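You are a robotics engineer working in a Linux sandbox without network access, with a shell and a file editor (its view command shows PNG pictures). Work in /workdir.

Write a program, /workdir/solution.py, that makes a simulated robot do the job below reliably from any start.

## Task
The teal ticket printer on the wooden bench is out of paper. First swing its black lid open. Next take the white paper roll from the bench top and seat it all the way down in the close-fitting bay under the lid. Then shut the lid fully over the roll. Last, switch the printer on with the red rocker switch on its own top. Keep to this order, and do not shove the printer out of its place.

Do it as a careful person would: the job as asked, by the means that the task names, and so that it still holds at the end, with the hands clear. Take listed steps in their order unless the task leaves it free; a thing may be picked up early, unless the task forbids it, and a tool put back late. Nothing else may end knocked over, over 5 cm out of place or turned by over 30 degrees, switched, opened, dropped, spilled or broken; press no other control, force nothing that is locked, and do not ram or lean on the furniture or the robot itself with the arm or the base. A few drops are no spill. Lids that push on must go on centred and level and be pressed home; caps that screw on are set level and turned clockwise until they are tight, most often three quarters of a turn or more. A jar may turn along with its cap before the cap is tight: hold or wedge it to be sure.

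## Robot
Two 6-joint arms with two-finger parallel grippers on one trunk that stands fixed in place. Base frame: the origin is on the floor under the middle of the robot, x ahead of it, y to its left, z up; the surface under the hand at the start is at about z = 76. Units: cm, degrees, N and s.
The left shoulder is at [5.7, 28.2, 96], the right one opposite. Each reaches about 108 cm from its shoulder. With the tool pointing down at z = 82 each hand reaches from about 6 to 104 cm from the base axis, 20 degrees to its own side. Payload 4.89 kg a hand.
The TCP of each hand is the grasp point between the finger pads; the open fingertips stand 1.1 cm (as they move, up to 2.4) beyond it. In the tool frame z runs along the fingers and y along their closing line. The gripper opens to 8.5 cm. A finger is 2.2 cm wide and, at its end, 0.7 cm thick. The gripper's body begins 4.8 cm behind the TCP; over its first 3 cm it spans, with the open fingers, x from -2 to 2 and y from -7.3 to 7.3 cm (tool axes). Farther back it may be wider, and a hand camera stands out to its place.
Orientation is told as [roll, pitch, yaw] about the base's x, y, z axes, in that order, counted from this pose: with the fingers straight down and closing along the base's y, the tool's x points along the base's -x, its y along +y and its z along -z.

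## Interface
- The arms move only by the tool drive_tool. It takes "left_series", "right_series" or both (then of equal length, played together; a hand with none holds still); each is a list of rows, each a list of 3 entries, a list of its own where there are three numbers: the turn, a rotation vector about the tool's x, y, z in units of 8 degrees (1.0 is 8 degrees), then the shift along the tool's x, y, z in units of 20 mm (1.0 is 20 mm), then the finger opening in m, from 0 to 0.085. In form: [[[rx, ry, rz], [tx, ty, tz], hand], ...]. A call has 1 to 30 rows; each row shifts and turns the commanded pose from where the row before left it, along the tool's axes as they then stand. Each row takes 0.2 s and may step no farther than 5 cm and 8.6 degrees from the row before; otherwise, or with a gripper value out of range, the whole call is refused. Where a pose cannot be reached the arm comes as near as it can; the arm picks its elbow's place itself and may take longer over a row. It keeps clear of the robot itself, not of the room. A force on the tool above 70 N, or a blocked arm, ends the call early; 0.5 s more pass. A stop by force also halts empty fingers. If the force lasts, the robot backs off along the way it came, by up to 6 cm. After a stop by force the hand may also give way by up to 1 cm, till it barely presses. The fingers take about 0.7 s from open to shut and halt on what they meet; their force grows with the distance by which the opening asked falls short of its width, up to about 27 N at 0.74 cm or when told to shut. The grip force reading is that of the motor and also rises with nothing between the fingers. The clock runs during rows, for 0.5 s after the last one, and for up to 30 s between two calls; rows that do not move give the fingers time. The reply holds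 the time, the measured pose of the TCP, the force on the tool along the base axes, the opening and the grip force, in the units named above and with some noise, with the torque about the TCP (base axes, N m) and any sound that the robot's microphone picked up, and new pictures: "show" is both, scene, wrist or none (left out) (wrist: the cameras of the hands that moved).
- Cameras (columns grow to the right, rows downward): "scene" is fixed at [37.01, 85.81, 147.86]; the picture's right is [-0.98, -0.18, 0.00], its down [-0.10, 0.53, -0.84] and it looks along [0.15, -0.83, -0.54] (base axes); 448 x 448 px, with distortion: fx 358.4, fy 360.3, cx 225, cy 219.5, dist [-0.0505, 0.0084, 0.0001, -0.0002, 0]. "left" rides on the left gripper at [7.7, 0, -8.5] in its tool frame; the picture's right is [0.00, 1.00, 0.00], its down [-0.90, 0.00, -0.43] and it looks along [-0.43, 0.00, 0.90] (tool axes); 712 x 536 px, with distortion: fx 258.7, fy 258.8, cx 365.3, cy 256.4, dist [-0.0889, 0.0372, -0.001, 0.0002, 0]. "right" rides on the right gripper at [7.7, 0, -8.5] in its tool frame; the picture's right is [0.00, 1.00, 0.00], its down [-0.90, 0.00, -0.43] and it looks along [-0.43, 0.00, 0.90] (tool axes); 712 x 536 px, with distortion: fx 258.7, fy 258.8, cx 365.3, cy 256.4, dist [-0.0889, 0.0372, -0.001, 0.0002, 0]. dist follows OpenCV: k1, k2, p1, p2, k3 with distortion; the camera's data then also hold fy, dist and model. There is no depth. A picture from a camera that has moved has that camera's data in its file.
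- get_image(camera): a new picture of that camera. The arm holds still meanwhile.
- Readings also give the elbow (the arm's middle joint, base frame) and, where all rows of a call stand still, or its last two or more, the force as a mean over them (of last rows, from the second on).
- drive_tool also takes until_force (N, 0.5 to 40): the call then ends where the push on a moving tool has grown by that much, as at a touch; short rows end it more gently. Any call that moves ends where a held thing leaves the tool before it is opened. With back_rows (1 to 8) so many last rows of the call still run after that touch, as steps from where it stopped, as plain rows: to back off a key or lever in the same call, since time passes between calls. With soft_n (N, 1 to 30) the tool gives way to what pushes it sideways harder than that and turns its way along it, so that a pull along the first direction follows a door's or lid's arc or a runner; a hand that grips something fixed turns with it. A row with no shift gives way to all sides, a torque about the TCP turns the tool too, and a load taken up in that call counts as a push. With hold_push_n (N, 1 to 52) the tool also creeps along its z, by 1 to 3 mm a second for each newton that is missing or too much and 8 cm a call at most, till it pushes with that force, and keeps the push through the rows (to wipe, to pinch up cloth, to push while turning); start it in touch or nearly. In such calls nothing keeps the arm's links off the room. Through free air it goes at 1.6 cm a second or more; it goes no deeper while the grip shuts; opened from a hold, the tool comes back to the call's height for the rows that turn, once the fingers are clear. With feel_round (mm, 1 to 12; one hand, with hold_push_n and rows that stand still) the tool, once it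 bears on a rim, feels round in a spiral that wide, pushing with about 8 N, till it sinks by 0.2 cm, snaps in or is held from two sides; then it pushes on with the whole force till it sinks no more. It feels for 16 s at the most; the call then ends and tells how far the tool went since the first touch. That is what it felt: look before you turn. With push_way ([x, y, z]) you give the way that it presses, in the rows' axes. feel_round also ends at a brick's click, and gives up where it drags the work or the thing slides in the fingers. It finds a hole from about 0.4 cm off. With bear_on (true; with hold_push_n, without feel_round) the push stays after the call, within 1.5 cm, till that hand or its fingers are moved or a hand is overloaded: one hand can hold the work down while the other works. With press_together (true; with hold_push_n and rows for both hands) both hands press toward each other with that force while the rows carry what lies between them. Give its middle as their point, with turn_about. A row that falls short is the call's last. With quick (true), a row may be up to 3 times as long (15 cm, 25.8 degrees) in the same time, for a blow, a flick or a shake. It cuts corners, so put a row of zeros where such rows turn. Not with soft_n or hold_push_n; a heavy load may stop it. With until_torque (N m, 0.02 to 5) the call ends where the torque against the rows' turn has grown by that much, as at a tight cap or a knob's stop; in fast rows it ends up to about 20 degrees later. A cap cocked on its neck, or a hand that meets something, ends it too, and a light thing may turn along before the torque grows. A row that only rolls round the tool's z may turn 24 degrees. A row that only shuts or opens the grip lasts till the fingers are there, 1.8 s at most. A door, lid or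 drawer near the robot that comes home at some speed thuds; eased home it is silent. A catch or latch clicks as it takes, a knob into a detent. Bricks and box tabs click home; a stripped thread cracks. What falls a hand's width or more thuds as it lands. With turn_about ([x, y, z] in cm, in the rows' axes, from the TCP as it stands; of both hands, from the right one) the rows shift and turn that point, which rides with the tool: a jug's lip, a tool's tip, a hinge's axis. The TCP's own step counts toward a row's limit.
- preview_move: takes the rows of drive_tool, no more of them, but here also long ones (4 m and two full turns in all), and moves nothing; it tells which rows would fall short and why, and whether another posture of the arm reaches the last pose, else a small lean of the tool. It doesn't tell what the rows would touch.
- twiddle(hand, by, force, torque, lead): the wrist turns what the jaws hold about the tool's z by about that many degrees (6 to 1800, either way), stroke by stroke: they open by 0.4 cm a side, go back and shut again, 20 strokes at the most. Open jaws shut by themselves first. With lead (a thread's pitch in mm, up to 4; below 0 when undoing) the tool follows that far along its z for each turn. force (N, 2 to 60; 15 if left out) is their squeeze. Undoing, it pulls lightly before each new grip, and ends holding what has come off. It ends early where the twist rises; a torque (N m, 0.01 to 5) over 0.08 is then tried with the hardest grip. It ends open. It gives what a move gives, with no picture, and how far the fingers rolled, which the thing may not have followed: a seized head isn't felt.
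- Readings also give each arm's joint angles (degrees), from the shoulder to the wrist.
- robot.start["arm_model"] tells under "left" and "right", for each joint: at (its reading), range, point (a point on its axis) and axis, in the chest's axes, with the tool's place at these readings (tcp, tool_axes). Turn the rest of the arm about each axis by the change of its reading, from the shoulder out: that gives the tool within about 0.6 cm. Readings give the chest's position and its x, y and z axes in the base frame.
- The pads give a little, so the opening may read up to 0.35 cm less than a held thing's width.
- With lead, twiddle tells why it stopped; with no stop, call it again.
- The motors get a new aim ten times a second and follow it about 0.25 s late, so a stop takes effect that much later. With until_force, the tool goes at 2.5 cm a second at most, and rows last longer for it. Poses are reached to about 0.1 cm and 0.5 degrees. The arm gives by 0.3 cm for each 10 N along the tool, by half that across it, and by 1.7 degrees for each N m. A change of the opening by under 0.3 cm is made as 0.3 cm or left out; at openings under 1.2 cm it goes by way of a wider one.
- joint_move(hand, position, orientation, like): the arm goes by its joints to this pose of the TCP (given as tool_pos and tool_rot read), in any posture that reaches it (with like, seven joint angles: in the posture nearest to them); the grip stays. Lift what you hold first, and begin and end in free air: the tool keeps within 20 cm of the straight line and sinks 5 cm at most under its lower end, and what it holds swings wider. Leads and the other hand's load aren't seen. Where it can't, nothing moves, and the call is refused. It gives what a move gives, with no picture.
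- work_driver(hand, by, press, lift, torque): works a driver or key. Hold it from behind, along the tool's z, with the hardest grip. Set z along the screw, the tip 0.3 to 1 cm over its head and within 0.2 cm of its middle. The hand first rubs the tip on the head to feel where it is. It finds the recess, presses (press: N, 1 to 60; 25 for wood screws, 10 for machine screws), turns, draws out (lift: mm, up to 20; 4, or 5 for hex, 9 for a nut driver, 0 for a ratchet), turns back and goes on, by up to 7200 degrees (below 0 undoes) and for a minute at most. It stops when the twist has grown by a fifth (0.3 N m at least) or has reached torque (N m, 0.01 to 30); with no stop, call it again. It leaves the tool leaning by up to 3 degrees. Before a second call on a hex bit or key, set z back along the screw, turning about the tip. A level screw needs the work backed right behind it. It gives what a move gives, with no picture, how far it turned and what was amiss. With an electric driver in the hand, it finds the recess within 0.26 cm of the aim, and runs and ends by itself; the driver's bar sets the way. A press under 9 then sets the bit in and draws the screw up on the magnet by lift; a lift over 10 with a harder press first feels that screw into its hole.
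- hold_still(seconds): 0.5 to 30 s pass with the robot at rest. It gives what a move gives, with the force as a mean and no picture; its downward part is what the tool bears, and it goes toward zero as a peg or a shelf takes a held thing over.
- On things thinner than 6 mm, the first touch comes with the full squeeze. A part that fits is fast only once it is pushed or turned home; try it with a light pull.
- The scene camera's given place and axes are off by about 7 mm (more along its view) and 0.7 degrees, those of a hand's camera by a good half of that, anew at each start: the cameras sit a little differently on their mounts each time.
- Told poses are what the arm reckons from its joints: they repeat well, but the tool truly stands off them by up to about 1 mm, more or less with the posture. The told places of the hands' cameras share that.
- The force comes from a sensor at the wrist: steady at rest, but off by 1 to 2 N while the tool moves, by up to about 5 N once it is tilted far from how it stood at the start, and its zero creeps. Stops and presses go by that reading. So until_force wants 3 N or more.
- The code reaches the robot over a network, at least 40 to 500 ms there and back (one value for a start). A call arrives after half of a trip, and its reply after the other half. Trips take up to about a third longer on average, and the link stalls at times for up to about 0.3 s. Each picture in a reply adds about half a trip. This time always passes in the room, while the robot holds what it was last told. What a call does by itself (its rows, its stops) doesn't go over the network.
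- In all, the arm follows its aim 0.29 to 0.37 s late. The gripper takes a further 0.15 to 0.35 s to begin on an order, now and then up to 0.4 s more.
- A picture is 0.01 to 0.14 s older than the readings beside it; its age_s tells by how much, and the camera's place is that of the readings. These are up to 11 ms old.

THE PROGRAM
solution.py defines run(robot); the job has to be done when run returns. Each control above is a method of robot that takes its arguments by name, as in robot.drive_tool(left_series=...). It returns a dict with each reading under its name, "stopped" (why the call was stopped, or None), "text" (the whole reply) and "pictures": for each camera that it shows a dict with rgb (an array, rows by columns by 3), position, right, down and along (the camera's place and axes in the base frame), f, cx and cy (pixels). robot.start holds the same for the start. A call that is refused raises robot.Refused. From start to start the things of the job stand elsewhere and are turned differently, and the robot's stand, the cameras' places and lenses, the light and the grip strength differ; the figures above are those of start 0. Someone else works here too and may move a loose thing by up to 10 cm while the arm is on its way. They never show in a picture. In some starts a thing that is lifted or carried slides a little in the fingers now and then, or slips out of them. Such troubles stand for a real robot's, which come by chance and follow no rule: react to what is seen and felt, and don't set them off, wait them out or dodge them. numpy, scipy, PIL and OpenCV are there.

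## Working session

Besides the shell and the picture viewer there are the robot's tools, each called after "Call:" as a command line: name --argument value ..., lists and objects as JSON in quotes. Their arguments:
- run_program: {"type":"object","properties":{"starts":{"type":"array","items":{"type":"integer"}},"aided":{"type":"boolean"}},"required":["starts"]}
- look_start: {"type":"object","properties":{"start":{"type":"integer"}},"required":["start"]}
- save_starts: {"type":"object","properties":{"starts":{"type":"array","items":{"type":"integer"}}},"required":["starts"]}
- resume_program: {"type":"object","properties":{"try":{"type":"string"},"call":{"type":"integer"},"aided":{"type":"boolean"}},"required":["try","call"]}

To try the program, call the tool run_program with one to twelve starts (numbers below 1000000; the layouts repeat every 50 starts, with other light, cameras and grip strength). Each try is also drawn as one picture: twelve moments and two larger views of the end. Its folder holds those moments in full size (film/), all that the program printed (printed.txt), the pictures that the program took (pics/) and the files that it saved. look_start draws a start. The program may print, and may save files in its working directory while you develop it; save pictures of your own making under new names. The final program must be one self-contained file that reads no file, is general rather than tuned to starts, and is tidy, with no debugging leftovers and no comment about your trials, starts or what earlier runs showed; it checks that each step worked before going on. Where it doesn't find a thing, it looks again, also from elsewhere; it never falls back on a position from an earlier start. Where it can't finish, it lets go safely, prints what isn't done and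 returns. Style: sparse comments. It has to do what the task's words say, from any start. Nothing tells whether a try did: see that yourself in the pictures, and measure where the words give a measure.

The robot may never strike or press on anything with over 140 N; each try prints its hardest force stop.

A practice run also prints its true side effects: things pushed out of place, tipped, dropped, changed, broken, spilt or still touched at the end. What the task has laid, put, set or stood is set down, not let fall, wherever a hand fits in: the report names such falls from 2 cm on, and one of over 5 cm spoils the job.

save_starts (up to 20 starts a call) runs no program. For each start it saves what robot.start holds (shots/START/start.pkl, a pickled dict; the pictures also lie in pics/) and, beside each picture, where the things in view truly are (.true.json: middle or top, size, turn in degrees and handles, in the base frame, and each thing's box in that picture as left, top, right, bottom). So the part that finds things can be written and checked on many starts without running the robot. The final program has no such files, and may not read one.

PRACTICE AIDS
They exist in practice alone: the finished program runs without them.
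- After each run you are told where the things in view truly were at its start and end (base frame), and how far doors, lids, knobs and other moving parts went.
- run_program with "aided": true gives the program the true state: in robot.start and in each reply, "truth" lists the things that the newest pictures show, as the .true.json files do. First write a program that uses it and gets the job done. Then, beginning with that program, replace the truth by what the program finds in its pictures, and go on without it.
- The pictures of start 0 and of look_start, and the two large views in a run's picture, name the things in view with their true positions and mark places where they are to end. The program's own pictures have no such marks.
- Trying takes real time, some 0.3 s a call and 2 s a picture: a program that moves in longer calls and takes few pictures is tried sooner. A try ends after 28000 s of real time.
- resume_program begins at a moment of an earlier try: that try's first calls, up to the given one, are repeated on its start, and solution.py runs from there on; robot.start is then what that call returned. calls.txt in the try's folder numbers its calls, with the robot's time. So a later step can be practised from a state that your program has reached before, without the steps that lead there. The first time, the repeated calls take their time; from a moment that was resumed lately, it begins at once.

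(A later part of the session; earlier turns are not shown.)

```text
truly, parts that move: printer lid turns from 0 (shut) to 100 (open) degrees: -0 at the start, -0 to 100 on the way, -0 at the end; printer switch turns from 9 (shut) to -9 (open) degrees: 9 at the start, 8.7 to 9 on the way, 8.9 at the end; turntable switch turns from 9 (shut) to -9 (open) degrees: 9 at the start, 9 to 9 on the way, 9 at the end; turntable plate turns from 0 (shut) to 360 (open) degrees: -0 at the start, -0 to -0 on the way, -0 at the end; print key slides from 0 (shut) to 2 (open) mm: -0 at the start, -0 to -0 on the way, -0 at the end; price checker switch turns from 9 (shut) to -9 (open) degrees: 9 at the start, 9 to 9 on the way, 9 at the end
the tool changed by as much as was asked; the commanded pose now lies on the row's line, as far along as the tool got 
LID 8 0.4 False
  l t=151.2 p=[86.23, 13.93, 88.7] F=[-0.2, 0.1, -0.4] w=0.0 g=33.6 err=[0. 0. 0.] q=61.0,-153.7 stop=stopped in row 6 (left hand): the force on the tool changed by as much as was asked; the commanded pose now lies on the row's line, as far along as the tool got 
LID 12 0.2 False
  l t=153.6 p=[86.24, 13.92, 88.52] F=[0.9, 0.3, 0.6] w=0.0 g=34.0 err=[0. 0. 0.] q=61.1,-153.7 stop=stopped in row 8 (left hand): the force on the tool changed by as much as was asked; the commanded pose now lies on the row's line, as far along as the tool got ['heard: click']
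LID 16 0.02 True
  l t=155.2 p=[86.27, 13.93, 93.41] F=[0.5, 0.3, -1.2] w=0.0 g=33.5 err=[ 0.03  0.01 -0.11] q=57.9,-153.8 stop=None 
  l t=157.3 p=[77.28, 11.52, 96.47] F=[0.1, -0.4, -0.7] w=8.53 g=0.1 err=[-0.1  -0.04  0.07] q=73.8,-150.4 stop=None 
C2 {'printer lid': ([88.8, 14.7, 85.4], -0.0), 'ticket roll': ([88.2, 14.4, 80.6], 0), 'printer switch': ([79.0, 16.1, 85.0], 9.0)}
  l t=160.3 p=[79.63, 16.29, 91.99] F=[0.7, 0.2, -0.8] w=0.0 g=32.8 err=[ 0.04 -0.   -0.04] q=86.7,-154.6 stop=None 
  l t=162.5 p=[79.64, 16.29, 88.79] F=[0.0, 0.2, -0.9] w=0.0 g=33.2 err=[ 0.05 -0.   -0.04] q=87.9,-154.6 stop=None 
  l t=164.5 p=[79.64, 16.28, 88.17] F=[0.5, 0.4, 0.0] w=0.0 g=33.6 err=[0. 0. 0.] q=88.1,-154.6 stop=stopped in row 6 (left hand): the force on the tool changed by as much as was asked; the commanded pose now lies on the row's line, as far along as the tool got 
SW 3 0.14 False
  l t=166.0 p=[79.61, 16.27, 88.19] F=[0.5, 0.4, -0.3] w=0.0 g=32.6 err=[0. 0. 0.] q=88.1,-154.6 stop=stopped in row 4 (left hand): the force on the tool changed by as much as was asked; the commanded pose now lies on the row's line, as far along as the tool got ['heard: click']
SW 6 0.16 True
  l t=167.6 p=[79.52, 16.31, 93.13] F=[0.6, 0.2, -1.4] w=0.0 g=33.7 err=[-0.09  0.04 -0.06] q=86.4,-154.6 stop=None 
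  l t=169.6 p=[77.42, 11.49, 96.41] F=[0.7, 0.5, -0.5] w=8.53 g=0.1 err=[ 0.04 -0.07  0.01] q=73.6,-150.3 stop=None 
C3 {'printer lid': ([88.8, 14.7, 85.4], -0.0), 'ticket roll': ([88.2, 14.4, 80.6], 0), 'printer switch': ([79.0, 16.1, 85.0], 8.9)}
  l t=174.1 p=[85.94, 10.79, 94.41] F=[-0.5, -0.1, -0.3] w=8.53 g=0.0 err=[0.05 0.06 0.01] q=49.6,-65.6 stop=None 
B3 {'printer lid': ([88.8, 14.7, 85.4], -0.0), 'ticket roll': ([88.2, 14.4, 80.6], 0), 'printer switch': ([79.0, 16.1, 85.0], 8.9)}

start 11: the program ran to its end; ended at 156 s after 104 calls; force stops 0; side effects: none; picture: runs/013_start11/film.png
truly, at the start (base frame, cm): printer lid middle [88.8, 14.6, 85.4], turned to -0.0 degrees (shut 0.0, open 100.0); ticket roll middle [51.0, -6.6, 79.4], turned -98.0 degrees; printer switch middle [79.0, 16.1, 85.0], turned to 9.0 degrees (shut 9.0, open -9.0); stock card middle [52.5, -20.0, 76.0], turned -87.0 degrees; ink pad middle [65.0, -13.0, 76.8], turned -90.0 degrees; rubber stamp middle [67.0, -24.5, 79.9], turned 0.0 degrees
truly, at the end (base frame, cm): printer lid middle [88.9, 14.6, 85.4], turned to -0.0 degrees (shut 0.0, open 100.0); ticket roll middle [88.2, 14.5, 80.6], turned -126.0 degrees; printer switch middle [79.2, 16.1, 85.0], turned to -9.0 degrees (shut 9.0, open -9.0); print key middle [81.0, 9.4, 84.9], slid to -0.0 (shut 0.0, open 0.2); ticket printer middle [84.7, 13.5, 80.4], turned -75.0 degrees; ticket printer cord middle [102.5, 13.0, 80.8]; ticket printer plug middle [108.8, 13.5, 90.0], turned -90.0 degrees; turntable plate middle [90.0, -13.0, 80.0], turned to -0.0 degrees (shut 0.0, open 360.0); data cable middle [90.5, 32.3, 76.5]; display turntable middle [87.5, -13.0, 77.7], turned -90.0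 degrees; turntable switch middle [76.9, -13.0, 78.8], turned to 9.0 degrees (shut 9.0, open -9.0); ink pad middle [65.0, -13.0, 76.8], turned -90.0 degrees; price checker plug middle [108.8, 41.0, 90.0], turned -90.0 degrees; price checker switch middle [99.2, 45.5, 80.7], turned to 9.0 degrees (shut 9.0, open -9.0); price checker cord middle [105.8, 43.6, 79.1]; display turntable cord middle [105.3, -22.3, 79.0]
truly, parts that move: printer lid turns from 0 (shut) to 100 (open) degrees: -0 at the start, -0 to 99.6 on the way, -0 at the end; printer switch turns from 9 (shut) to -9 (open) degrees: 9 at the start, -9 to 9 on the way, -9 at the end; print key slides from 0 (shut) to 2 (open) mm: -0 at the start, -0 to -0 on the way, -0 at the end; turntable switch turns from 9 (shut) to -9 (open) degrees: 9 at the start, 9 to 9 on the way, 9 at the end; turntable plate turns from 0 (shut) to 360 (open) degrees: -0 at the start, -0 to -0 on the way, -0 at the end; price checker switch turns from 9 (shut) to -9 (open) degrees: 9 at the start, 9 to 9 on the way, 9 at the end
ged by as much as was asked; the commanded pose now lies on the row's line, as far along as the tool got 
LID 4 0.38 False
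  l t=135.6 p=[86.2, 13.91, 88.48] F=[-0.2, -0.7, 1.1] w=0.0 g=14.9 err=[0. 0. 0.] q=61.2,-153.7 stop=stopped in row 7 (left hand): the force on the tool changed by as much as was asked; the commanded pose now lies on the row's line, as far along as the tool got ['heard: click']
LID 8 -0.02 True
  l t=137.0 p=[86.25, 13.92, 93.43] F=[-0.2, -0.1, -0.2] w=0.0 g=19.0 err=[ 0.05  0.01 -0.05] q=58.0,-153.7 stop=None 
  l t=138.9 p=[77.35, 11.62, 96.43] F=[0.0, -0.3, -0.4] w=8.51 g=0.0 err=[-0.03  0.06  0.03] q=74.1,-150.5 stop=None 
C2 {'printer lid': ([88.9, 14.6, 85.4], -0.0), 'ticket roll': ([88.2, 14.5, 80.6], 0), 'printer switch': ([79.1, 16.1, 85.0], 9.0)}
  l t=140.9 p=[79.58, 16.3, 92.1] F=[-0.4, -1.5, -0.2] w=0.0 g=19.1 err=[-0.01  0.01  0.07] q=86.8,-154.9 stop=None 
  l t=142.8 p=[79.58, 16.26, 88.79] F=[-0.8, -1.2, 0.0] w=0.0 g=19.1 err=[-0.01 -0.03 -0.04] q=88.1,-154.4 stop=None 
  l t=144.7 p=[79.56, 16.27, 88.16] F=[-0.2, -1.4, 0.9] w=0.0 g=15.1 err=[0. 0. 0.] q=88.3,-154.4 stop=stopped in row 6 (left hand): the force on the tool changed by as much as was asked; the commanded pose now lies on the row's line, as far along as the tool got 
SW 3 0.13 False
  l t=146.1 p=[79.55, 16.27, 88.16] F=[-0.5, -1.5, 0.9] w=0.0 g=15.2 err=[0. 0. 0.] q=88.3,-154.4 stop=stopped in row 4 (left hand): the force on the tool changed by as much as was asked; the commanded pose now lies on the row's line, as far along as the tool got 
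SW 6 0.13 False
  l t=147.9 p=[79.65, 16.3, 87.9] F=[-0.5, -1.3, 0.7] w=0.0 g=15.0 err=[0. 0. 0.] q=88.6,-154.4 stop=stopped in row 6 (left hand): the force on the tool changed by as much as was asked; the commanded pose now lies on the row's line, as far along as the tool got ['heard: click']
SW 9 -0.13 True
  l t=149.3 p=[79.63, 16.29, 92.86] F=[-0.4, -1.1, -0.1] w=0.0 g=18.8 err=[-0.02 -0.01 -0.04] q=86.2,-154.4 stop=None 
  l t=151.2 p=[77.36, 11.53, 96.47] F=[-0.3, -0.3, -0.1] w=8.51 g=0.0 err=[-0.02 -0.03  0.07] q=73.8,-150.6 stop=None 
C3 {'printer lid': ([88.9, 14.6, 85.4], -0.0), 'ticket roll': ([88.2, 14.5, 80.6], 0), 'printer switch': ([79.2, 16.1, 85.0], -9.0)}
  l t=155.5 p=[85.91, 10.81, 94.39] F=[0.0, 0.6, 0.5] w=8.51 g=0.1 err=[ 0.02  0.08 -0.01] q=49.9,-65.7 stop=None 
B3 {'printer lid': ([88.9, 14.6, 85.4], -0.0), 'ticket roll': ([88.2, 14.5, 80.6], 0), 'printer switch': ([79.2, 16.1, 85.0], -9.0)}

start 13: the program ran to its end; ended at 167 s after 107 calls; force stops 0; side effects: none; picture: runs/013_start13/film.png
truly, at the start (base frame, cm): printer lid middle [88.8, 9.6, 85.4], turned to -0.0 degrees (shut 0.0, open 100.0); ticket roll middle [34.3, -41.6, 79.4], turned -36.0 degrees; printer switch middle [79.0, 11.1, 85.0], turned to 9.0 degrees (shut 9.0, open -9.0); stock card middle [52.5, -25.0, 76.0], turned -87.0 degrees; rubber stamp middle [67.0, -29.5, 79.9], turned 0.0 degrees; ink pad middle [65.0, -18.0, 76.8], turned -90.0 degrees; print key middle [80.9, 4.3, 84.9], slid to -0.0 (shut 0.0, open 0.2); turntable switch middle [76.9, -18.0, 78.8], turned to 9.0 degrees (shut 9.0, open -9.0)
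truly, at the end (base frame, cm): printer lid middle [88.9, 9.6, 85.4], turned to -0.0 degrees (shut 0.0, open 100.0); ticket roll middle [88.4, 9.4, 80.6], turned -40.0 degrees; printer switch middle [79.2, 11.2, 85.0], turned to -9.0 degrees (shut 9.0, open -9.0); print key middle [81.0, 4.4, 84.9], slid to -0.0 (shut 0.0, open 0.2); ticket printer middle [84.8, 8.5, 80.4], turned -75.0 degrees; ticket printer cord middle [102.5, 8.0, 80.8]; ticket printer plug middle [108.8, 8.5, 90.0], turned -90.0 degrees; turntable plate middle [90.0, -18.0, 80.0], turned to -0.0 degrees (shut 0.0, open 360.0); data cable middle [90.5, 27.3, 76.5]; display turntable middle [87.5, -18.0, 77.7], turned -90.0 degrees; turntable switch middle [76.9, -18.0, 78.8], turned to 9.0 degrees (shut 9.0, open -9.0); ink pad middle [65.0, -18.0, 76.8], turned -90.0 degrees; price checker plug middle [108.8, 36.0, 90.0], turned -90.0 degrees; price checker switch middle [99.2, 40.5, 80.7], turned to 9.0 degrees (shut 9.0, open -9.0); price checker cord middle [105.9, 38.5, 79.1]; display turntable cord middle [105.3, -27.3, 79.0]
truly, parts that move: printer lid turns from 0 (shut) to 100 (open) degrees: -0 at the start, -0 to 100 on the way, -0 at the end; printer switch turns from 9 (shut) to -9 (open) degrees: 9 at the start, -9 to 9 on the way, -9 at the end; print key slides from 0 (shut) to 2 (open) mm: -0 at the start, -0 to -0 on the way, -0 at the end; turntable switch turns from 9 (shut) to -9 (open) degrees: 9 at the start, 9 to 9 on the way, 9 at the end; turntable plate turns from 0 (shut) to 360 (open) degrees: -0 at the start, -0 to -0 on the way, -0 at the end; price checker switch turns from 9 (shut) to -9 (open) degrees: 9 at the start, 9 to 9 on the way, 9 at the end
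left hand): the force on the tool changed by as much as was asked; the commanded pose now lies on the row's line, as far along as the tool got ['heard: click']
LID 12 0.08 True
  l t=145.9 p=[86.22, 8.92, 88.51] F=[0.9, 0.2, 1.9] w=0.0 g=25.5 err=[0. 0. 0.] q=55.3,-150.1 stop=stopped in row 8 (left hand): the force on the tool changed by as much as was asked; the commanded pose now lies on the row's line, as far along as the tool got 
LID 16 -0.02 True
  l t=147.3 p=[86.23, 8.91, 93.44] F=[1.2, 0.0, 0.2] w=0.0 g=26.6 err=[ 0.01 -0.01 -0.07] q=51.8,-150.1 stop=None 
  l t=149.3 p=[77.37, 6.55, 96.38] F=[1.2, 0.5, 0.1] w=8.47 g=0.2 err=[-0.01 -0.01 -0.02] q=68.4,-146.9 stop=None 
C2 {'printer lid': ([88.9, 9.6, 85.4], -0.0), 'ticket roll': ([88.4, 9.4, 80.6], 0), 'printer switch': ([79.2, 11.2, 85.0], 9.0)}
  l t=152.0 p=[79.59, 11.32, 91.96] F=[1.1, 0.1, 1.4] w=0.0 g=28.7 err=[ 0.    0.03 -0.07] q=82.4,-150.9 stop=None 
  l t=154.0 p=[79.59, 11.33, 88.89] F=[1.0, 0.3, 1.6] w=0.0 g=29.2 err=[0.   0.04 0.06] q=83.5,-150.9 stop=None 
  l t=156.1 p=[79.58, 11.33, 88.15] F=[1.3, 0.3, 2.0] w=0.0 g=25.7 err=[0. 0. 0.] q=83.8,-150.9 stop=stopped in row 7 (left hand): the force on the tool changed by as much as was asked; the commanded pose now lies on the row's line, as far along as the tool got 
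SW 3 0.12 False
  l t=157.5 p=[79.57, 11.33, 88.15] F=[1.5, 0.0, 2.5] w=0.0 g=26.5 err=[0. 0. 0.] q=83.8,-150.9 stop=stopped in row 4 (left hand): the force on the tool changed by as much as was asked; the commanded pose now lies on the row's line, as far along as the tool got 
SW 6 0.12 False
  l t=159.3 p=[79.66, 11.34, 87.9] F=[0.9, 1.0, 2.9] w=0.0 g=25.8 err=[0. 0. 0.] q=83.9,-151.0 stop=stopped in row 6 (left hand): the force on the tool changed by as much as was asked; the commanded pose now lies on the row's line, as far along as the tool got ['heard: click']
SW 9 -0.13 True
  l t=160.8 p=[79.6, 11.29, 92.9] F=[1.3, 0.5, 1.0] w=0.0 g=28.4 err=[-0.06 -0.05 -0.  ] q=82.1,-151.0 stop=None 
  l t=162.7 p=[77.38, 6.58, 96.4] F=[0.9, 0.3, 0.8] w=8.5 g=0.0 err=[-0.    0.02 -0.  ] q=67.8,-146.7 stop=None 
C3 {'printer lid': ([88.9, 9.6, 85.4], -0.0), 'ticket roll': ([88.4, 9.4, 80.6], 0), 'printer switch': ([79.2, 11.2, 85.0], -9.0)}
  l t=167.0 p=[85.94, 5.76, 94.44] F=[-0.2, -0.3, -0.3] w=8.5 g=0.1 err=[0.05 0.03 0.04] q=43.8,-62.1 stop=None 
B3 {'printer lid': ([88.9, 9.6, 85.4], -0.0), 'ticket roll': ([88.4, 9.4, 80.6], 0), 'printer switch': ([79.2, 11.2, 85.0], -9.0)}

start 20: the program ran to its end; ended at 164 s after 106 calls; force stops 0; side effects: none; picture: runs/013_start20/film.png
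truly, at the start (base frame, cm): printer lid middle [88.8, 14.6, 85.4], turned to -0.0 degrees (shut 0.0, open 100.0); ticket roll middle [40.9, -30.1, 79.4], turned -8.0 degrees; printer switch middle [79.0, 16.1, 85.0], turned to 9.0 degrees (shut 9.0, open -9.0); rubber stamp middle [67.0, -24.5, 79.9], turned 0.0 degrees; stock card middle [52.5, -20.0, 76.0], turned -87.0 degrees; ink pad middle [65.0, -13.0, 76.8], turned -90.0 degrees; turntable switch middle [76.9, -13.0, 78.8], turned to 9.0 degrees (shut 9.0, open -9.0); print key middle [80.9, 9.3, 84.9], slid to -0.0 (shut 0.0, open 0.2); framed joy sign middle [73.6, -47.0, 77.5], turned -90.0 degrees; ticket printer middle [84.6, 13.5, 80.4], turned -75.0 degrees; small glitter penguin middle [34.1, -50.0, 88.6], turned -90.0 degrees; turntable plate middle [90.0, -13.0, 80.0], turned to -0.0 degrees (shut 0.0, open 360.0)
truly, at the end (base frame, cm): printer lid middle [88.9, 14.7, 85.4], turned to -0.0 degrees (shut 0.0, open 100.0); ticket roll middle [88.2, 14.6, 80.6], turned -19.0 degrees; printer switch middle [79.2, 16.1, 85.0], turned to -9.0 degrees (shut 9.0, open -9.0); print key middle [81.0, 9.4, 84.9], slid to -0.0 (shut 0.0, open 0.2); ticket printer middle [84.7, 13.5, 80.4], turned -75.0 degrees; ticket printer cord middle [102.5, 13.0, 80.8]; ticket printer plug middle [108.8, 13.5, 90.0], turned -90.0 degrees; turntable plate middle [90.0, -13.0, 80.0], turned to -0.0 degrees (shut 0.0, open 360.0); data cable middle [90.4, 32.3, 76.5]; display turntable middle [87.5, -13.0, 77.7], turned -90.0 degrees; turntable switch middle [76.9, -13.0, 78.8], turned to 9.0 degrees (shut 9.0, open -9.0); ink pad middle [65.0, -13.0, 76.8], turned -90.0 degrees; price checker plug middle [108.8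, 41.0, 90.0], turned -90.0 degrees; price checker switch middle [99.2, 45.5, 80.7], turned to 9.0 degrees (shut 9.0, open -9.0); price checker cord middle [105.9, 43.5, 79.1]; display turntable cord middle [105.3, -22.3, 79.0]
truly, parts that move: printer lid turns from 0 (shut) to 100 (open) degrees: -0 at the start, -0 to 100 on the way, -0 at the end; printer switch turns from 9 (shut) to -9 (open) degrees: 9 at the start, -9 to 9 on the way, -9 at the end; turntable switch turns from 9 (shut) to -9 (open) degrees: 9 at the start, 9 to 9 on the way, 9 at the end; print key slides from 0 (shut) to 2 (open) mm: -0 at the start, -0 to -0 on the way, -0 at the end; turntable plate turns from 0 (shut) to 360 (open) degrees: -0 at the start, -0 to -0 on the way, -0 at the end; price checker switch turns from 9 (shut) to -9 (open) degrees: 9 at the start, 9 to 9 on the way, 9 at the end
ol changed by as much as was asked; the commanded pose now lies on the row's line, as far along as the tool got 
LID 8 0.42 False
  l t=142.4 p=[86.16, 13.91, 88.89] F=[0.7, -0.8, 3.3] w=0.0 g=21.0 err=[0. 0. 0.] q=61.2,-153.8 stop=stopped in row 6 (left hand): the force on the tool changed by as much as was asked; the commanded pose now lies on the row's line, as far along as the tool got 
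LID 12 0.41 False
  l t=144.8 p=[86.14, 13.88, 88.49] F=[-1.5, -0.7, 4.0] w=0.0 g=21.5 err=[0. 0. 0.] q=61.3,-153.8 stop=stopped in row 9 (left hand): the force on the tool changed by as much as was asked; the commanded pose now lies on the row's line, as far along as the tool got ['heard: click']
LID 16 0.01 True
  l t=146.2 p=[86.18, 13.92, 93.37] F=[0.3, -0.4, 0.3] w=0.0 g=25.1 err=[ 0.04  0.04 -0.12] q=58.2,-153.8 stop=None 
  l t=148.2 p=[77.38, 11.54, 96.52] F=[0.8, -0.6, 0.3] w=8.48 g=0.1 err=[-0.   -0.02  0.12] q=73.5,-150.2 stop=None 
C2 {'printer lid': ([88.9, 14.7, 85.4], -0.0), 'ticket roll': ([88.2, 14.6, 80.6], 0), 'printer switch': ([79.1, 16.1, 85.0], 9.0)}
  l t=151.0 p=[79.57, 16.21, 91.96] F=[0.4, -1.2, 0.0] w=0.0 g=23.2 err=[-0.02 -0.08 -0.07] q=86.9,-154.6 stop=None 
  l t=153.0 p=[79.62, 16.34, 88.81] F=[0.4, -1.8, 0.7] w=0.0 g=22.9 err=[ 0.03  0.05 -0.02] q=88.1,-154.7 stop=None 
  l t=154.9 p=[79.62, 16.36, 88.14] F=[0.5, -1.9, 1.5] w=0.0 g=20.9 err=[0. 0. 0.] q=88.4,-154.7 stop=stopped in row 6 (left hand): the force on the tool changed by as much as was asked; the commanded pose now lies on the row's line, as far along as the tool got 
SW 3 0.11 False
  l t=156.5 p=[79.58, 16.33, 88.06] F=[0.6, -1.9, 0.7] w=0.0 g=23.2 err=[0. 0. 0.] q=88.4,-154.7 stop=stopped in row 5 (left hand): the force on the tool changed by as much as was asked; the commanded pose now lies on the row's line, as far along as the tool got ['heard: click']
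SW 6 0.03 True
  l t=157.9 p=[79.67, 16.36, 93.05] F=[0.5, -1.6, -0.2] w=0.0 g=22.9 err=[ 0.09  0.03 -0.01] q=86.4,-154.7 stop=None 
  l t=159.9 p=[77.39, 11.52, 96.4] F=[0.9, -0.5, 0.4] w=8.48 g=0.0 err=[ 0.01 -0.04 -0.  ] q=73.4,-150.3 stop=None 
C3 {'printer lid': ([88.9, 14.7, 85.4], -0.0), 'ticket roll': ([88.2, 14.6, 80.6], 0), 'printer switch': ([79.2, 16.1, 85.0], -9.0)}
  l t=164.1 p=[85.87, 10.76, 94.46] F=[0.0, 0.3, 0.6] w=8.48 g=0.1 err=[-0.02  0.03  0.06] q=49.7,-65.9 stop=None 
B3 {'printer lid': ([88.9, 14.7, 85.4], -0.0), 'ticket roll': ([88.2, 14.6, 80.6], 0), 'printer switch': ([79.2, 16.1, 85.0], -9.0)}

start 23: the program ran to its end; ended at 184 s after 106 calls; force stops 0; side effects: none; picture: runs/013_start23/film.png
truly, at the start (base frame, cm): printer lid middle [93.8, 9.6, 85.4], turned to -0.0 degrees (shut 0.0, open 100.0); ticket roll middle [45.4, -37.4, 79.4], turned -57.0 degrees; printer switch middle [84.0, 11.1, 85.0], turned to 9.0 degrees (shut 9.0, open -9.0); stock card middle [57.5, -25.0, 76.0], turned -87.0 degrees; ink pad middle [70.0, -18.0, 76.8], turned -90.0 degrees; rubber stamp middle [72.0, -29.5, 79.9], turned 0.0 degrees
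truly, at the end (base frame, cm): printer lid middle [93.9, 9.6, 85.4], turned to -0.0 degrees (shut 0.0, open 100.0); ticket roll middle [93.2, 9.6, 80.6], turned -67.0 degrees; printer switch middle [84.1, 11.1, 85.0], turned to 8.8 degrees (shut 9.0, open -9.0); print key middle [86.0, 4.4, 84.9], slid to -0.0 (shut 0.0, open 0.2); ticket printer middle [89.7, 8.5, 80.4], turned -75.0 degrees; ticket printer cord middle [107.5, 8.0, 80.8]; ticket printer plug middle [113.8, 8.5, 90.0], turned -90.0 degrees; turntable plate middle [95.0, -18.0, 80.0], turned to -0.0 degrees (shut 0.0, open 360.0); data cable middle [95.4, 27.3, 76.5]; display turntable middle [92.5, -18.0, 77.7], turned -90.0 degrees; turntable switch middle [81.9, -18.0, 78.8], turned to 9.0 degrees (shut 9.0, open -9.0); ink pad middle [70.0, -18.0, 76.8], turned -90.0 degrees; display turntable cord middle [110.3, -27.3, 79.0]; display turntable plug middle [113.8, -30.0, 90.0], turned -90.0 degrees; rubber stamp middle [72.0, -29.5, 79.9], turned 0.0 degrees; price checker middle [93.5, 49.7, 99.5], turned -90.0 degrees
truly, parts that move: printer lid turns from 0 (shut) to 100 (open) degrees: -0 at the start, -0 to 100 on the way, -0 at the end; printer switch turns from 9 (shut) to -9 (open) degrees: 9 at the start, 8.4 to 9 on the way, 8.8 at the end; print key slides from 0 (shut) to 2 (open) mm: -0 at the start, -0 to -0 on the way, -0 at the end; turntable switch turns from 9 (shut) to -9 (open) degrees: 9 at the start, 9 to 9 on the way, 9 at the end; turntable plate turns from 0 (shut) to 360 (open) degrees: -0 at the start, -0 to -0 on the way, -0 at the end; price checker switch turns from 9 (shut) to -9 (open) degrees: 9 at the start, 9 to 9 on the way, 9 at the end
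orce on the tool changed by as much as was asked; the commanded pose now lies on the row's line, as far along as the tool got 
LID 8 0.24 False
  l t=160.0 p=[91.28, 8.89, 88.43] F=[0.0, -0.3, 2.1] w=0.0 g=24.6 err=[0. 0. 0.] q=40.2,-151.3 stop=stopped in row 7 (left hand): the force on the tool changed by as much as was asked; the commanded pose now lies on the row's line, as far along as the tool got ['heard: click']
LID 12 -0.01 True
  l t=161.6 p=[91.34, 8.93, 93.41] F=[-0.3, -0.5, 0.5] w=0.0 g=28.0 err=[ 0.06  0.04 -0.02] q=35.4,-151.3 stop=None 
  l t=163.9 p=[82.38, 6.47, 96.4] F=[0.0, -0.5, 1.2] w=8.51 g=0.0 err=[-0.   -0.09  0.  ] q=56.2,-147.5 stop=None 
C2 {'printer lid': ([93.9, 9.6, 85.4], -0.0), 'ticket roll': ([93.2, 9.6, 80.6], 0), 'printer switch': ([84.1, 11.1, 85.0], 9.0)}
  l t=166.8 p=[84.66, 11.35, 92.08] F=[-0.1, -0.8, 1.2] w=0.0 g=27.6 err=[0.07 0.06 0.05] q=72.3,-152.1 stop=None 
  l t=169.1 p=[84.54, 11.25, 88.73] F=[0.2, -0.6, 1.5] w=0.0 g=27.6 err=[-0.05 -0.04 -0.1 ] q=73.7,-152.1 stop=None 
  l t=171.3 p=[84.53, 11.26, 88.09] F=[0.6, -0.6, 2.0] w=0.0 g=25.4 err=[0. 0. 0.] q=73.9,-152.1 stop=stopped in row 7 (left hand): the force on the tool changed by as much as was asked; the commanded pose now lies on the row's line, as far along as the tool got 
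SW 3 0.06 False
  l t=172.9 p=[84.53, 11.26, 88.09] F=[0.3, -0.5, 2.7] w=0.0 g=24.6 err=[0. 0. 0.] q=73.9,-152.1 stop=stopped in row 4 (left hand): the force on the tool changed by as much as was asked; the commanded pose now lies on the row's line, as far along as the tool got 
SW 6 0.06 False
  l t=174.8 p=[84.49, 11.24, 88.08] F=[-2.7, -0.7, 4.3] w=0.0 g=24.7 err=[0. 0. 0.] q=74.0,-152.1 stop=stopped in row 5 (left hand): the force on the tool changed by as much as was asked; the commanded pose now lies on the row's line, as far along as the tool got ['heard: click']
SW 9 0.05 True
  l t=176.4 p=[84.52, 11.26, 93.01] F=[0.3, -0.7, 1.0] w=0.0 g=27.8 err=[ 0.03  0.02 -0.07] q=72.0,-152.1 stop=None 
  l t=178.7 p=[82.37, 6.58, 96.44] F=[-0.3, -0.2, 0.6] w=8.51 g=0.1 err=[-0.01  0.02  0.04] q=56.7,-147.8 stop=None 
C3 {'printer lid': ([93.9, 9.6, 85.4], -0.0), 'ticket roll': ([93.2, 9.6, 80.6], 0), 'printer switch': ([84.1, 11.1, 85.0], 8.8)}
  l t=183.5 p=[90.86, 5.73, 94.44] F=[-0.9, 0.1, 1.1] w=8.51 g=0.1 err=[-0.03 -0.    0.04] q=21.5,-63.1 stop=None 
B3 {'printer lid': ([93.9, 9.6, 85.4], -0.0), 'ticket roll': ([93.2, 9.6, 80.6], 0), 'printer switch': ([84.1, 11.1, 85.0], 8.8)}

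start 24: the program ran to its end; ended at 200 s after 106 calls; force stops 0; side effects: none; picture: runs/013_start24/film.png
truly, at the start (base frame, cm): printer lid middle [93.8, 14.6, 85.4], turned to -0.0 degrees (shut 0.0, open 100.0); ticket roll middle [34.7, -36.9, 79.4], turned -95.0 degrees; printer switch middle [84.0, 16.1, 85.0], turned to 9.0 degrees (shut 9.0, open -9.0); small glitter penguin middle [39.1, -50.0, 88.6], turned -90.0 degrees; stock card middle [57.5, -20.0, 76.0], turned -87.0 degrees; rubber stamp middle [72.0, -24.5, 79.9], turned 0.0 degrees
truly, at the end (base frame, cm): printer lid middle [93.9, 14.6, 85.4], turned to -0.0 degrees (shut 0.0, open 100.0); ticket roll middle [93.2, 14.4, 80.6], turned -101.0 degrees; printer switch middle [84.2, 16.1, 85.0], turned to -9.0 degrees (shut 9.0, open -9.0); print key middle [86.0, 9.4, 84.9], slid to -0.0 (shut 0.0, open 0.2); ticket printer middle [89.7, 13.5, 80.4], turned -75.0 degrees; ticket printer cord middle [107.5, 13.0, 80.8]; ticket printer plug middle [113.8, 13.5, 90.0], turned -90.0 degrees; turntable plate middle [95.0, -13.0, 80.0], turned to -0.0 degrees (shut 0.0, open 360.0); data cable middle [95.5, 32.3, 76.5]; display turntable middle [92.5, -13.0, 77.7], turned -90.0 degrees; turntable switch middle [81.9, -13.0, 78.8], turned to 9.0 degrees (shut 9.0, open -9.0); ink pad middle [70.0, -13.0, 76.8], turned -90.0 degrees; price checker cord middle [110.9, 43.5, 79.1]; display turntable cord middle [110.3, -22.3, 79.0]; display turntable plug middle [113.8, -25.0, 90.0], turned -90.0 degrees; rubber stamp middle [72.0, -24.5, 79.9], turned 0.0 degrees
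truly, parts that move: printer lid turns from 0 (shut) to 100 (open) degrees: -0 at the start, -0 to 100 on the way, -0 at the end; printer switch turns from 9 (shut) to -9 (open) degrees: 9 at the start, -9 to 9 on the way, -9 at the end; print key slides from 0 (shut) to 2 (open) mm: -0 at the start, -0 to -0 on the way, -0 at the end; turntable switch turns from 9 (shut) to -9 (open) degrees: 9 at the start, 9 to 9 on the way, 9 at the end; turntable plate turns from 0 (shut) to 360 (open) degrees: -0 at the start, -0 to -0 on the way, -0 at the end; price checker switch turns from 9 (shut) to -9 (open) degrees: 9 at the start, 9 to 9 on the way, 9 at the end
 by as much as was asked; the commanded pose now lies on the row's line, as far along as the tool got 
LID 8 0.37 False
  l t=172.2 p=[91.2, 13.87, 88.65] F=[-0.3, 0.1, 0.1] w=0.0 g=19.7 err=[0. 0. 0.] q=46.4,-154.3 stop=stopped in row 6 (left hand): the force on the tool changed by as much as was asked; the commanded pose now lies on the row's line, as far along as the tool got 
LID 12 0.17 False
  l t=174.8 p=[91.22, 13.92, 88.47] F=[-0.8, -0.2, 2.8] w=0.0 g=18.9 err=[0. 0. 0.] q=46.6,-154.3 stop=stopped in row 8 (left hand): the force on the tool changed by as much as was asked; the commanded pose now lies on the row's line, as far along as the tool got ['heard: click']
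LID 16 -0.01 True
  l t=176.7 p=[91.21, 13.92, 93.38] F=[-0.4, 0.0, -0.5] w=0.0 g=23.3 err=[-0.01  0.   -0.09] q=42.7,-154.4 stop=None 
  l t=179.2 p=[82.45, 11.6, 96.43] F=[-0.1, -0.1, -0.1] w=8.52 g=0.0 err=[0.07 0.04 0.03] q=62.6,-151.5 stop=None 
C2 {'printer lid': ([93.9, 14.6, 85.4], -0.0), 'ticket roll': ([93.2, 14.4, 80.6], 0), 'printer switch': ([84.1, 16.1, 85.0], 9.0)}
  l t=182.5 p=[84.59, 16.35, 92.01] F=[-1.1, -0.7, -0.4] w=0.0 g=17.0 err=[ 0.    0.06 -0.02] q=77.4,-155.6 stop=None 
  l t=185.1 p=[84.54, 16.24, 88.86] F=[-1.1, -0.8, -0.2] w=0.0 g=17.2 err=[-0.05 -0.05  0.03] q=78.2,-155.5 stop=None 
  l t=187.4 p=[84.55, 16.24, 88.09] F=[-0.9, -0.3, 0.4] w=0.0 g=19.4 err=[0. 0. 0.] q=78.5,-155.5 stop=stopped in row 7 (left hand): the force on the tool changed by as much as was asked; the commanded pose now lies on the row's line, as far along as the tool got 
SW 3 0.06 False
  l t=189.1 p=[84.55, 16.23, 88.04] F=[-0.8, -0.3, -0.5] w=0.0 g=16.8 err=[0. 0. 0.] q=78.5,-155.5 stop=stopped in row 4 (left hand): the force on the tool changed by as much as was asked; the commanded pose now lies on the row's line, as far along as the tool got ['heard: click']
SW 6 0.01 True
  l t=190.8 p=[84.59, 16.24, 93.04] F=[-0.9, -0.7, -0.6] w=0.0 g=17.5 err=[ 0.04  0.01 -0.  ] q=76.5,-155.5 stop=None 
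  l t=193.2 p=[82.38, 11.52, 96.43] F=[-0.5, 0.1, -0.2] w=8.52 g=0.0 err=[-0.   -0.04  0.03] q=62.7,-151.2 stop=None 
C3 {'printer lid': ([93.9, 14.6, 85.4], -0.0), 'ticket roll': ([93.2, 14.4, 80.6], 0), 'printer switch': ([84.2, 16.1, 85.0], -9.0)}
  l t=198.6 p=[90.9, 10.73, 94.39] F=[-0.4, -0.2, 0.6] w=8.52 g=0.2 err=[ 0.01 -0.   -0.01] q=30.9,-66.3 stop=None 
B3 {'printer lid': ([93.9, 14.6, 85.4], -0.0), 'ticket roll': ([93.2, 14.4, 80.6], 0), 'printer switch': ([84.2, 16.1, 85.0], -9.0)}

start 25: the program ran to its end; ended at 153 s after 107 calls; force stops 0; side effects: none; picture: runs/013_start25/film.png
truly, at the start (base frame, cm): printer lid middle [93.8, 19.6, 85.4], turned to -0.0 degrees (shut 0.0, open 100.0); ticket roll middle [47.5, 5.4, 79.4], turned -44.0 degrees; printer switch middle [84.0, 21.1, 85.0], turned to 9.0 degrees (shut 9.0, open -9.0); stock card middle [57.5, -15.0, 76.0], turned -87.0 degrees; rubber stamp middle [72.0, -19.5, 79.9], turned 0.0 degrees; ink pad middle [70.0, -8.0, 76.8], turned -90.0 degrees; small glitter penguin middle [39.1, -45.0, 88.6], turned -90.0 degrees
truly, at the end (base frame, cm): printer lid middle [93.9, 19.6, 85.4], turned to -0.0 degrees (shut 0.0, open 100.0); ticket roll middle [93.3, 19.3, 80.6], turned -79.0 degrees; printer switch middle [84.2, 21.2, 85.0], turned to -9.0 degrees (shut 9.0, open -9.0); print key middle [86.0, 14.4, 84.9], slid to -0.0 (shut 0.0, open 0.2); ticket printer middle [89.8, 18.5, 80.4], turned -75.0 degrees; ticket printer cord middle [107.5, 18.0, 80.8]; ticket printer plug middle [113.8, 18.5, 90.0], turned -90.0 degrees; turntable plate middle [95.0, -8.0, 80.0], turned to -0.0 degrees (shut 0.0, open 360.0); data cable middle [95.5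, 37.3, 76.5]; display turntable middle [92.5, -8.0, 77.7], turned -90.0 degrees; turntable switch middle [81.9, -8.0, 78.8], turned to 9.0 degrees (shut 9.0, open -9.0); ink pad middle [70.0, -8.0, 76.8], turned -90.0 degrees; display turntable cord middle [110.3, -17.3, 79.0]; display turntable plug middle [113.8, -20.0, 90.0], turned -90.0 degrees; rubber stamp middle [72.0, -19.5, 79.9], turned 0.0 degrees; price checker middle [93.5, 59.8, 99.5], turned -90.0 degrees
truly, parts that move: printer lid turns from 0 (shut) to 100 (open) degrees: -0 at the start, -0 to 100 on the way, -0 at the end; printer switch turns from 9 (shut) to -9 (open) degrees: 9 at the start, -9 to 9 on the way, -9 at the end; print key slides from 0 (shut) to 2 (open) mm: -0 at the start, -0 to -0 on the way, -0 at the end; turntable switch turns from 9 (shut) to -9 (open) degrees: 9 at the start, 9 to 9 on the way, 9 at the end; turntable plate turns from 0 (shut) to 360 (open) degrees: -0 at the start, -0 to -0 on the way, -0 at the end; price checker switch turns from 9 (shut) to -9 (open) degrees: 9 at the start, 9 to 9 on the way, 9 at the end
anged by as much as was asked; the commanded pose now lies on the row's line, as far along as the tool got 
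LID 8 0.42 False
  l t=133.3 p=[91.22, 18.95, 88.95] F=[-0.4, -0.7, 4.3] w=0.0 g=27.4 err=[0. 0. 0.] q=52.0,-157.8 stop=stopped in row 6 (left hand): the force on the tool changed by as much as was asked; the commanded pose now lies on the row's line, as far along as the tool got 
LID 12 0.41 False
  l t=135.5 p=[91.22, 18.94, 88.54] F=[-0.3, -0.3, 3.7] w=0.0 g=27.3 err=[0. 0. 0.] q=52.3,-157.8 stop=stopped in row 8 (left hand): the force on the tool changed by as much as was asked; the commanded pose now lies on the row's line, as far along as the tool got ['heard: click']
LID 16 0.0 True
  l t=136.8 p=[91.26, 18.93, 93.45] F=[-0.5, -0.2, -0.9] w=0.0 g=27.9 err=[ 0.04 -0.01 -0.09] q=48.6,-157.8 stop=None 
  l t=138.6 p=[82.35, 16.47, 96.39] F=[0.2, -0.7, 0.5] w=8.51 g=0.1 err=[-0.03 -0.09 -0.01] q=67.7,-154.7 stop=None 
C2 {'printer lid': ([93.9, 19.6, 85.4], -0.0), 'ticket roll': ([93.3, 19.3, 80.6], 0), 'printer switch': ([84.2, 21.2, 85.0], 9.0)}
  l t=140.9 p=[84.63, 21.33, 92.01] F=[-1.7, -1.1, 0.0] w=0.0 g=28.9 err=[ 0.04  0.04 -0.02] q=81.1,-159.0 stop=None 
  l t=142.6 p=[84.56, 21.3, 88.85] F=[-0.8, -0.3, 0.4] w=0.0 g=29.0 err=[-0.03  0.01  0.02] q=82.3,-159.1 stop=None 
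  l t=144.3 p=[84.54, 21.32, 88.16] F=[-0.8, -0.2, 1.3] w=0.0 g=26.6 err=[0. 0. 0.] q=82.5,-159.1 stop=stopped in row 6 (left hand): the force on the tool changed by as much as was asked; the commanded pose now lies on the row's line, as far along as the tool got 
SW 3 0.13 False
  l t=145.6 p=[84.53, 21.33, 88.09] F=[0.2, -0.3, -0.4] w=0.0 g=28.6 err=[0. 0. 0.] q=82.5,-159.1 stop=stopped in row 4 (left hand): the force on the tool changed by as much as was asked; the commanded pose now lies on the row's line, as far along as the tool got ['heard: click']
SW 6 0.06 True
  l t=146.9 p=[84.54, 21.34, 93.12] F=[-0.6, -0.6, -0.4] w=0.0 g=28.6 err=[0.01 0.01 0.03] q=80.6,-159.1 stop=None 
  l t=148.7 p=[82.38, 16.5, 96.42] F=[-0.2, -0.1, -0.4] w=8.51 g=0.0 err=[-0.   -0.06  0.02] q=67.8,-155.3 stop=None 
C3 {'printer lid': ([93.9, 19.6, 85.4], -0.0), 'ticket roll': ([93.3, 19.3, 80.6], 0), 'printer switch': ([84.2, 21.2, 85.0], -9.0)}
  l t=152.5 p=[90.91, 15.89, 94.41] F=[-0.2, -0.1, -0.5] w=8.51 g=0.0 err=[0.02 0.16 0.01] q=36.4,-69.5 stop=None 
B3 {'printer lid': ([93.9, 19.6, 85.4], -0.0), 'ticket roll': ([93.3, 19.3, 80.6], 0), 'printer switch': ([84.2, 21.2, 85.0], -9.0)}

start 34: the program ran to its end; ended at 175 s after 106 calls; force stops 0; side effects: none; picture: runs/013_start34/film.png
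truly, at the start (base frame, cm): printer lid middle [88.8, 19.6, 85.4], turned to -0.0 degrees (shut 0.0, open 100.0); ticket roll middle [25.0, -6.6, 79.4], turned 160.0 degrees; printer switch middle [79.0, 21.1, 85.0], turned to 9.0 degrees (shut 9.0, open -9.0); rubber stamp middle [67.0, -19.5, 79.9], turned 0.0 degrees; stock card middle [52.5, -15.0, 76.0], turned -87.0 degrees; ink pad middle [65.0, -8.0, 76.8], turned -90.0 degrees; turntable switch middle [76.9, -8.0, 78.8], turned to 9.0 degrees (shut 9.0, open -9.0)
truly, at the end (base frame, cm): printer lid middle [88.8, 19.6, 85.4], turned to -0.0 degrees (shut 0.0, open 100.0); ticket roll middle [88.2, 19.2, 80.6], turned 153.0 degrees; printer switch middle [79.1, 21.1, 85.0], turned to -9.0 degrees (shut 9.0, open -9.0); print key middle [80.9, 14.4, 84.9], slid to -0.0 (shut 0.0, open 0.2); ticket printer middle [84.7, 18.5, 80.4], turned -75.0 degrees; ticket printer cord middle [102.4, 17.9, 80.9]; ticket printer plug middle [108.8, 18.5, 90.0], turned -90.0 degrees; turntable plate middle [90.0, -8.0, 80.0], turned to -0.0 degrees (shut 0.0, open 360.0); data cable middle [90.5, 37.3, 76.5]; display turntable middle [87.5, -8.0, 77.7], turned -90.0 degrees; turntable switch middle [76.9, -8.0, 78.8], turned to 9.0 degrees (shut 9.0, open -9.0); ink pad middle [65.0, -8.0, 76.8], turned -90.0 degrees; price checker plug middle [108.8, 46.0, 90.0], turned -90.0 degrees; price checker switch middle [99.2, 50.5, 80.7], turned to 9.0 degrees (shut 9.0, open -9.0); price checker cord middle [105.8, 48.6, 79.1]; display turntable cord middle [105.3, -17.3, 79.0]
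truly, parts that move: printer lid turns from 0 (shut) to 100 (open) degrees: -0 at the start, -0 to 100 on the way, -0 at the end; printer switch turns from 9 (shut) to -9 (open) degrees: 9 at the start, -9 to 9 on the way, -9 at the end; turntable switch turns from 9 (shut) to -9 (open) degrees: 9 at the start, 9 to 9 on the way, 9 at the end; print key slides from 0 (shut) to 2 (open) mm: -0 at the start, -0 to -0 on the way, -0 at the end; turntable plate turns from 0 (shut) to 360 (open) degrees: -0 at the start, -0 to -0 on the way, -0 at the end; price checker switch turns from 9 (shut) to -9 (open) degrees: 9 at the start, 9 to 9 on the way, 9 at the end; left cupboard door turns from 0 (shut) to 100 (open) degrees: 0 at the start, 0 to 0 on the way, 0 at the end
e on the tool changed by as much as was asked; the commanded pose now lies on the row's line, as far along as the tool got 
LID 8 0.37 False
  l t=152.9 p=[86.2, 18.9, 88.48] F=[1.0, -0.2, 3.7] w=0.0 g=13.1 err=[0. 0. 0.] q=65.5,-157.0 stop=stopped in row 7 (left hand): the force on the tool changed by as much as was asked; the commanded pose now lies on the row's line, as far along as the tool got ['heard: click']
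LID 12 -0.02 True
  l t=154.4 p=[86.27, 18.9, 93.46] F=[0.1, -0.5, 1.2] w=0.0 g=16.8 err=[ 0.07  0.   -0.02] q=62.3,-157.0 stop=None 
  l t=156.5 p=[77.35, 16.54, 96.36] F=[-0.2, 0.2, 1.9] w=8.53 g=0.1 err=[-0.03 -0.02 -0.04] q=78.5,-154.4 stop=None 
C2 {'printer lid': ([88.8, 19.6, 85.4], -0.0), 'ticket roll': ([88.2, 19.2, 80.6], 0), 'printer switch': ([79.1, 21.1, 85.0], 9.0)}
  l t=158.9 p=[79.58, 21.32, 92.01] F=[0.3, -0.3, 2.3] w=0.0 g=18.2 err=[-0.01  0.03 -0.02] q=90.6,-158.6 stop=None 
  l t=161.1 p=[79.58, 21.31, 88.82] F=[-0.2, -0.3, 3.2] w=0.0 g=18.3 err=[-0.01  0.02 -0.01] q=91.8,-158.6 stop=None 
  l t=163.1 p=[79.58, 21.3, 88.13] F=[0.4, -0.2, 3.6] w=0.0 g=13.1 err=[0. 0. 0.] q=92.0,-158.5 stop=stopped in row 6 (left hand): the force on the tool changed by as much as was asked; the commanded pose now lies on the row's line, as far along as the tool got 
SW 3 0.1 False
  l t=164.7 p=[79.57, 21.29, 88.13] F=[-0.1, 0.1, 3.7] w=0.0 g=13.2 err=[0. 0. 0.] q=92.0,-158.5 stop=stopped in row 4 (left hand): the force on the tool changed by as much as was asked; the commanded pose now lies on the row's line, as far along as the tool got 
SW 6 0.1 False
  l t=166.6 p=[79.64, 21.32, 87.9] F=[0.6, 0.1, 3.1] w=0.0 g=13.0 err=[0. 0. 0.] q=92.3,-158.6 stop=stopped in row 5 (left hand): the force on the tool changed by as much as was asked; the commanded pose now lies on the row's line, as far along as the tool got ['heard: click']
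SW 9 -0.13 True
  l t=168.1 p=[79.58, 21.32, 92.89] F=[-0.3, 0.2, 2.3] w=0.0 g=18.2 err=[-0.06  0.   -0.01] q=90.6,-158.6 stop=None 
  l t=170.3 p=[77.46, 16.52, 96.37] F=[0.5, 0.3, 1.5] w=8.53 g=0.1 err=[ 0.08 -0.04 -0.03] q=77.7,-154.1 stop=None 
C3 {'printer lid': ([88.8, 19.6, 85.4], -0.0), 'ticket roll': ([88.2, 19.2, 80.6], 0), 'printer switch': ([79.1, 21.1, 85.0], -9.0)}
  l t=175.0 p=[85.89, 15.75, 94.42] F=[-0.5, 0.2, 1.9] w=8.53 g=0.1 err=[0.   0.02 0.02] q=54.0,-69.5 stop=None 
B3 {'printer lid': ([88.8, 19.6, 85.4], -0.0), 'ticket roll': ([88.2, 19.2, 80.6], 0), 'printer switch': ([79.1, 21.1, 85.0], -9.0)}
```

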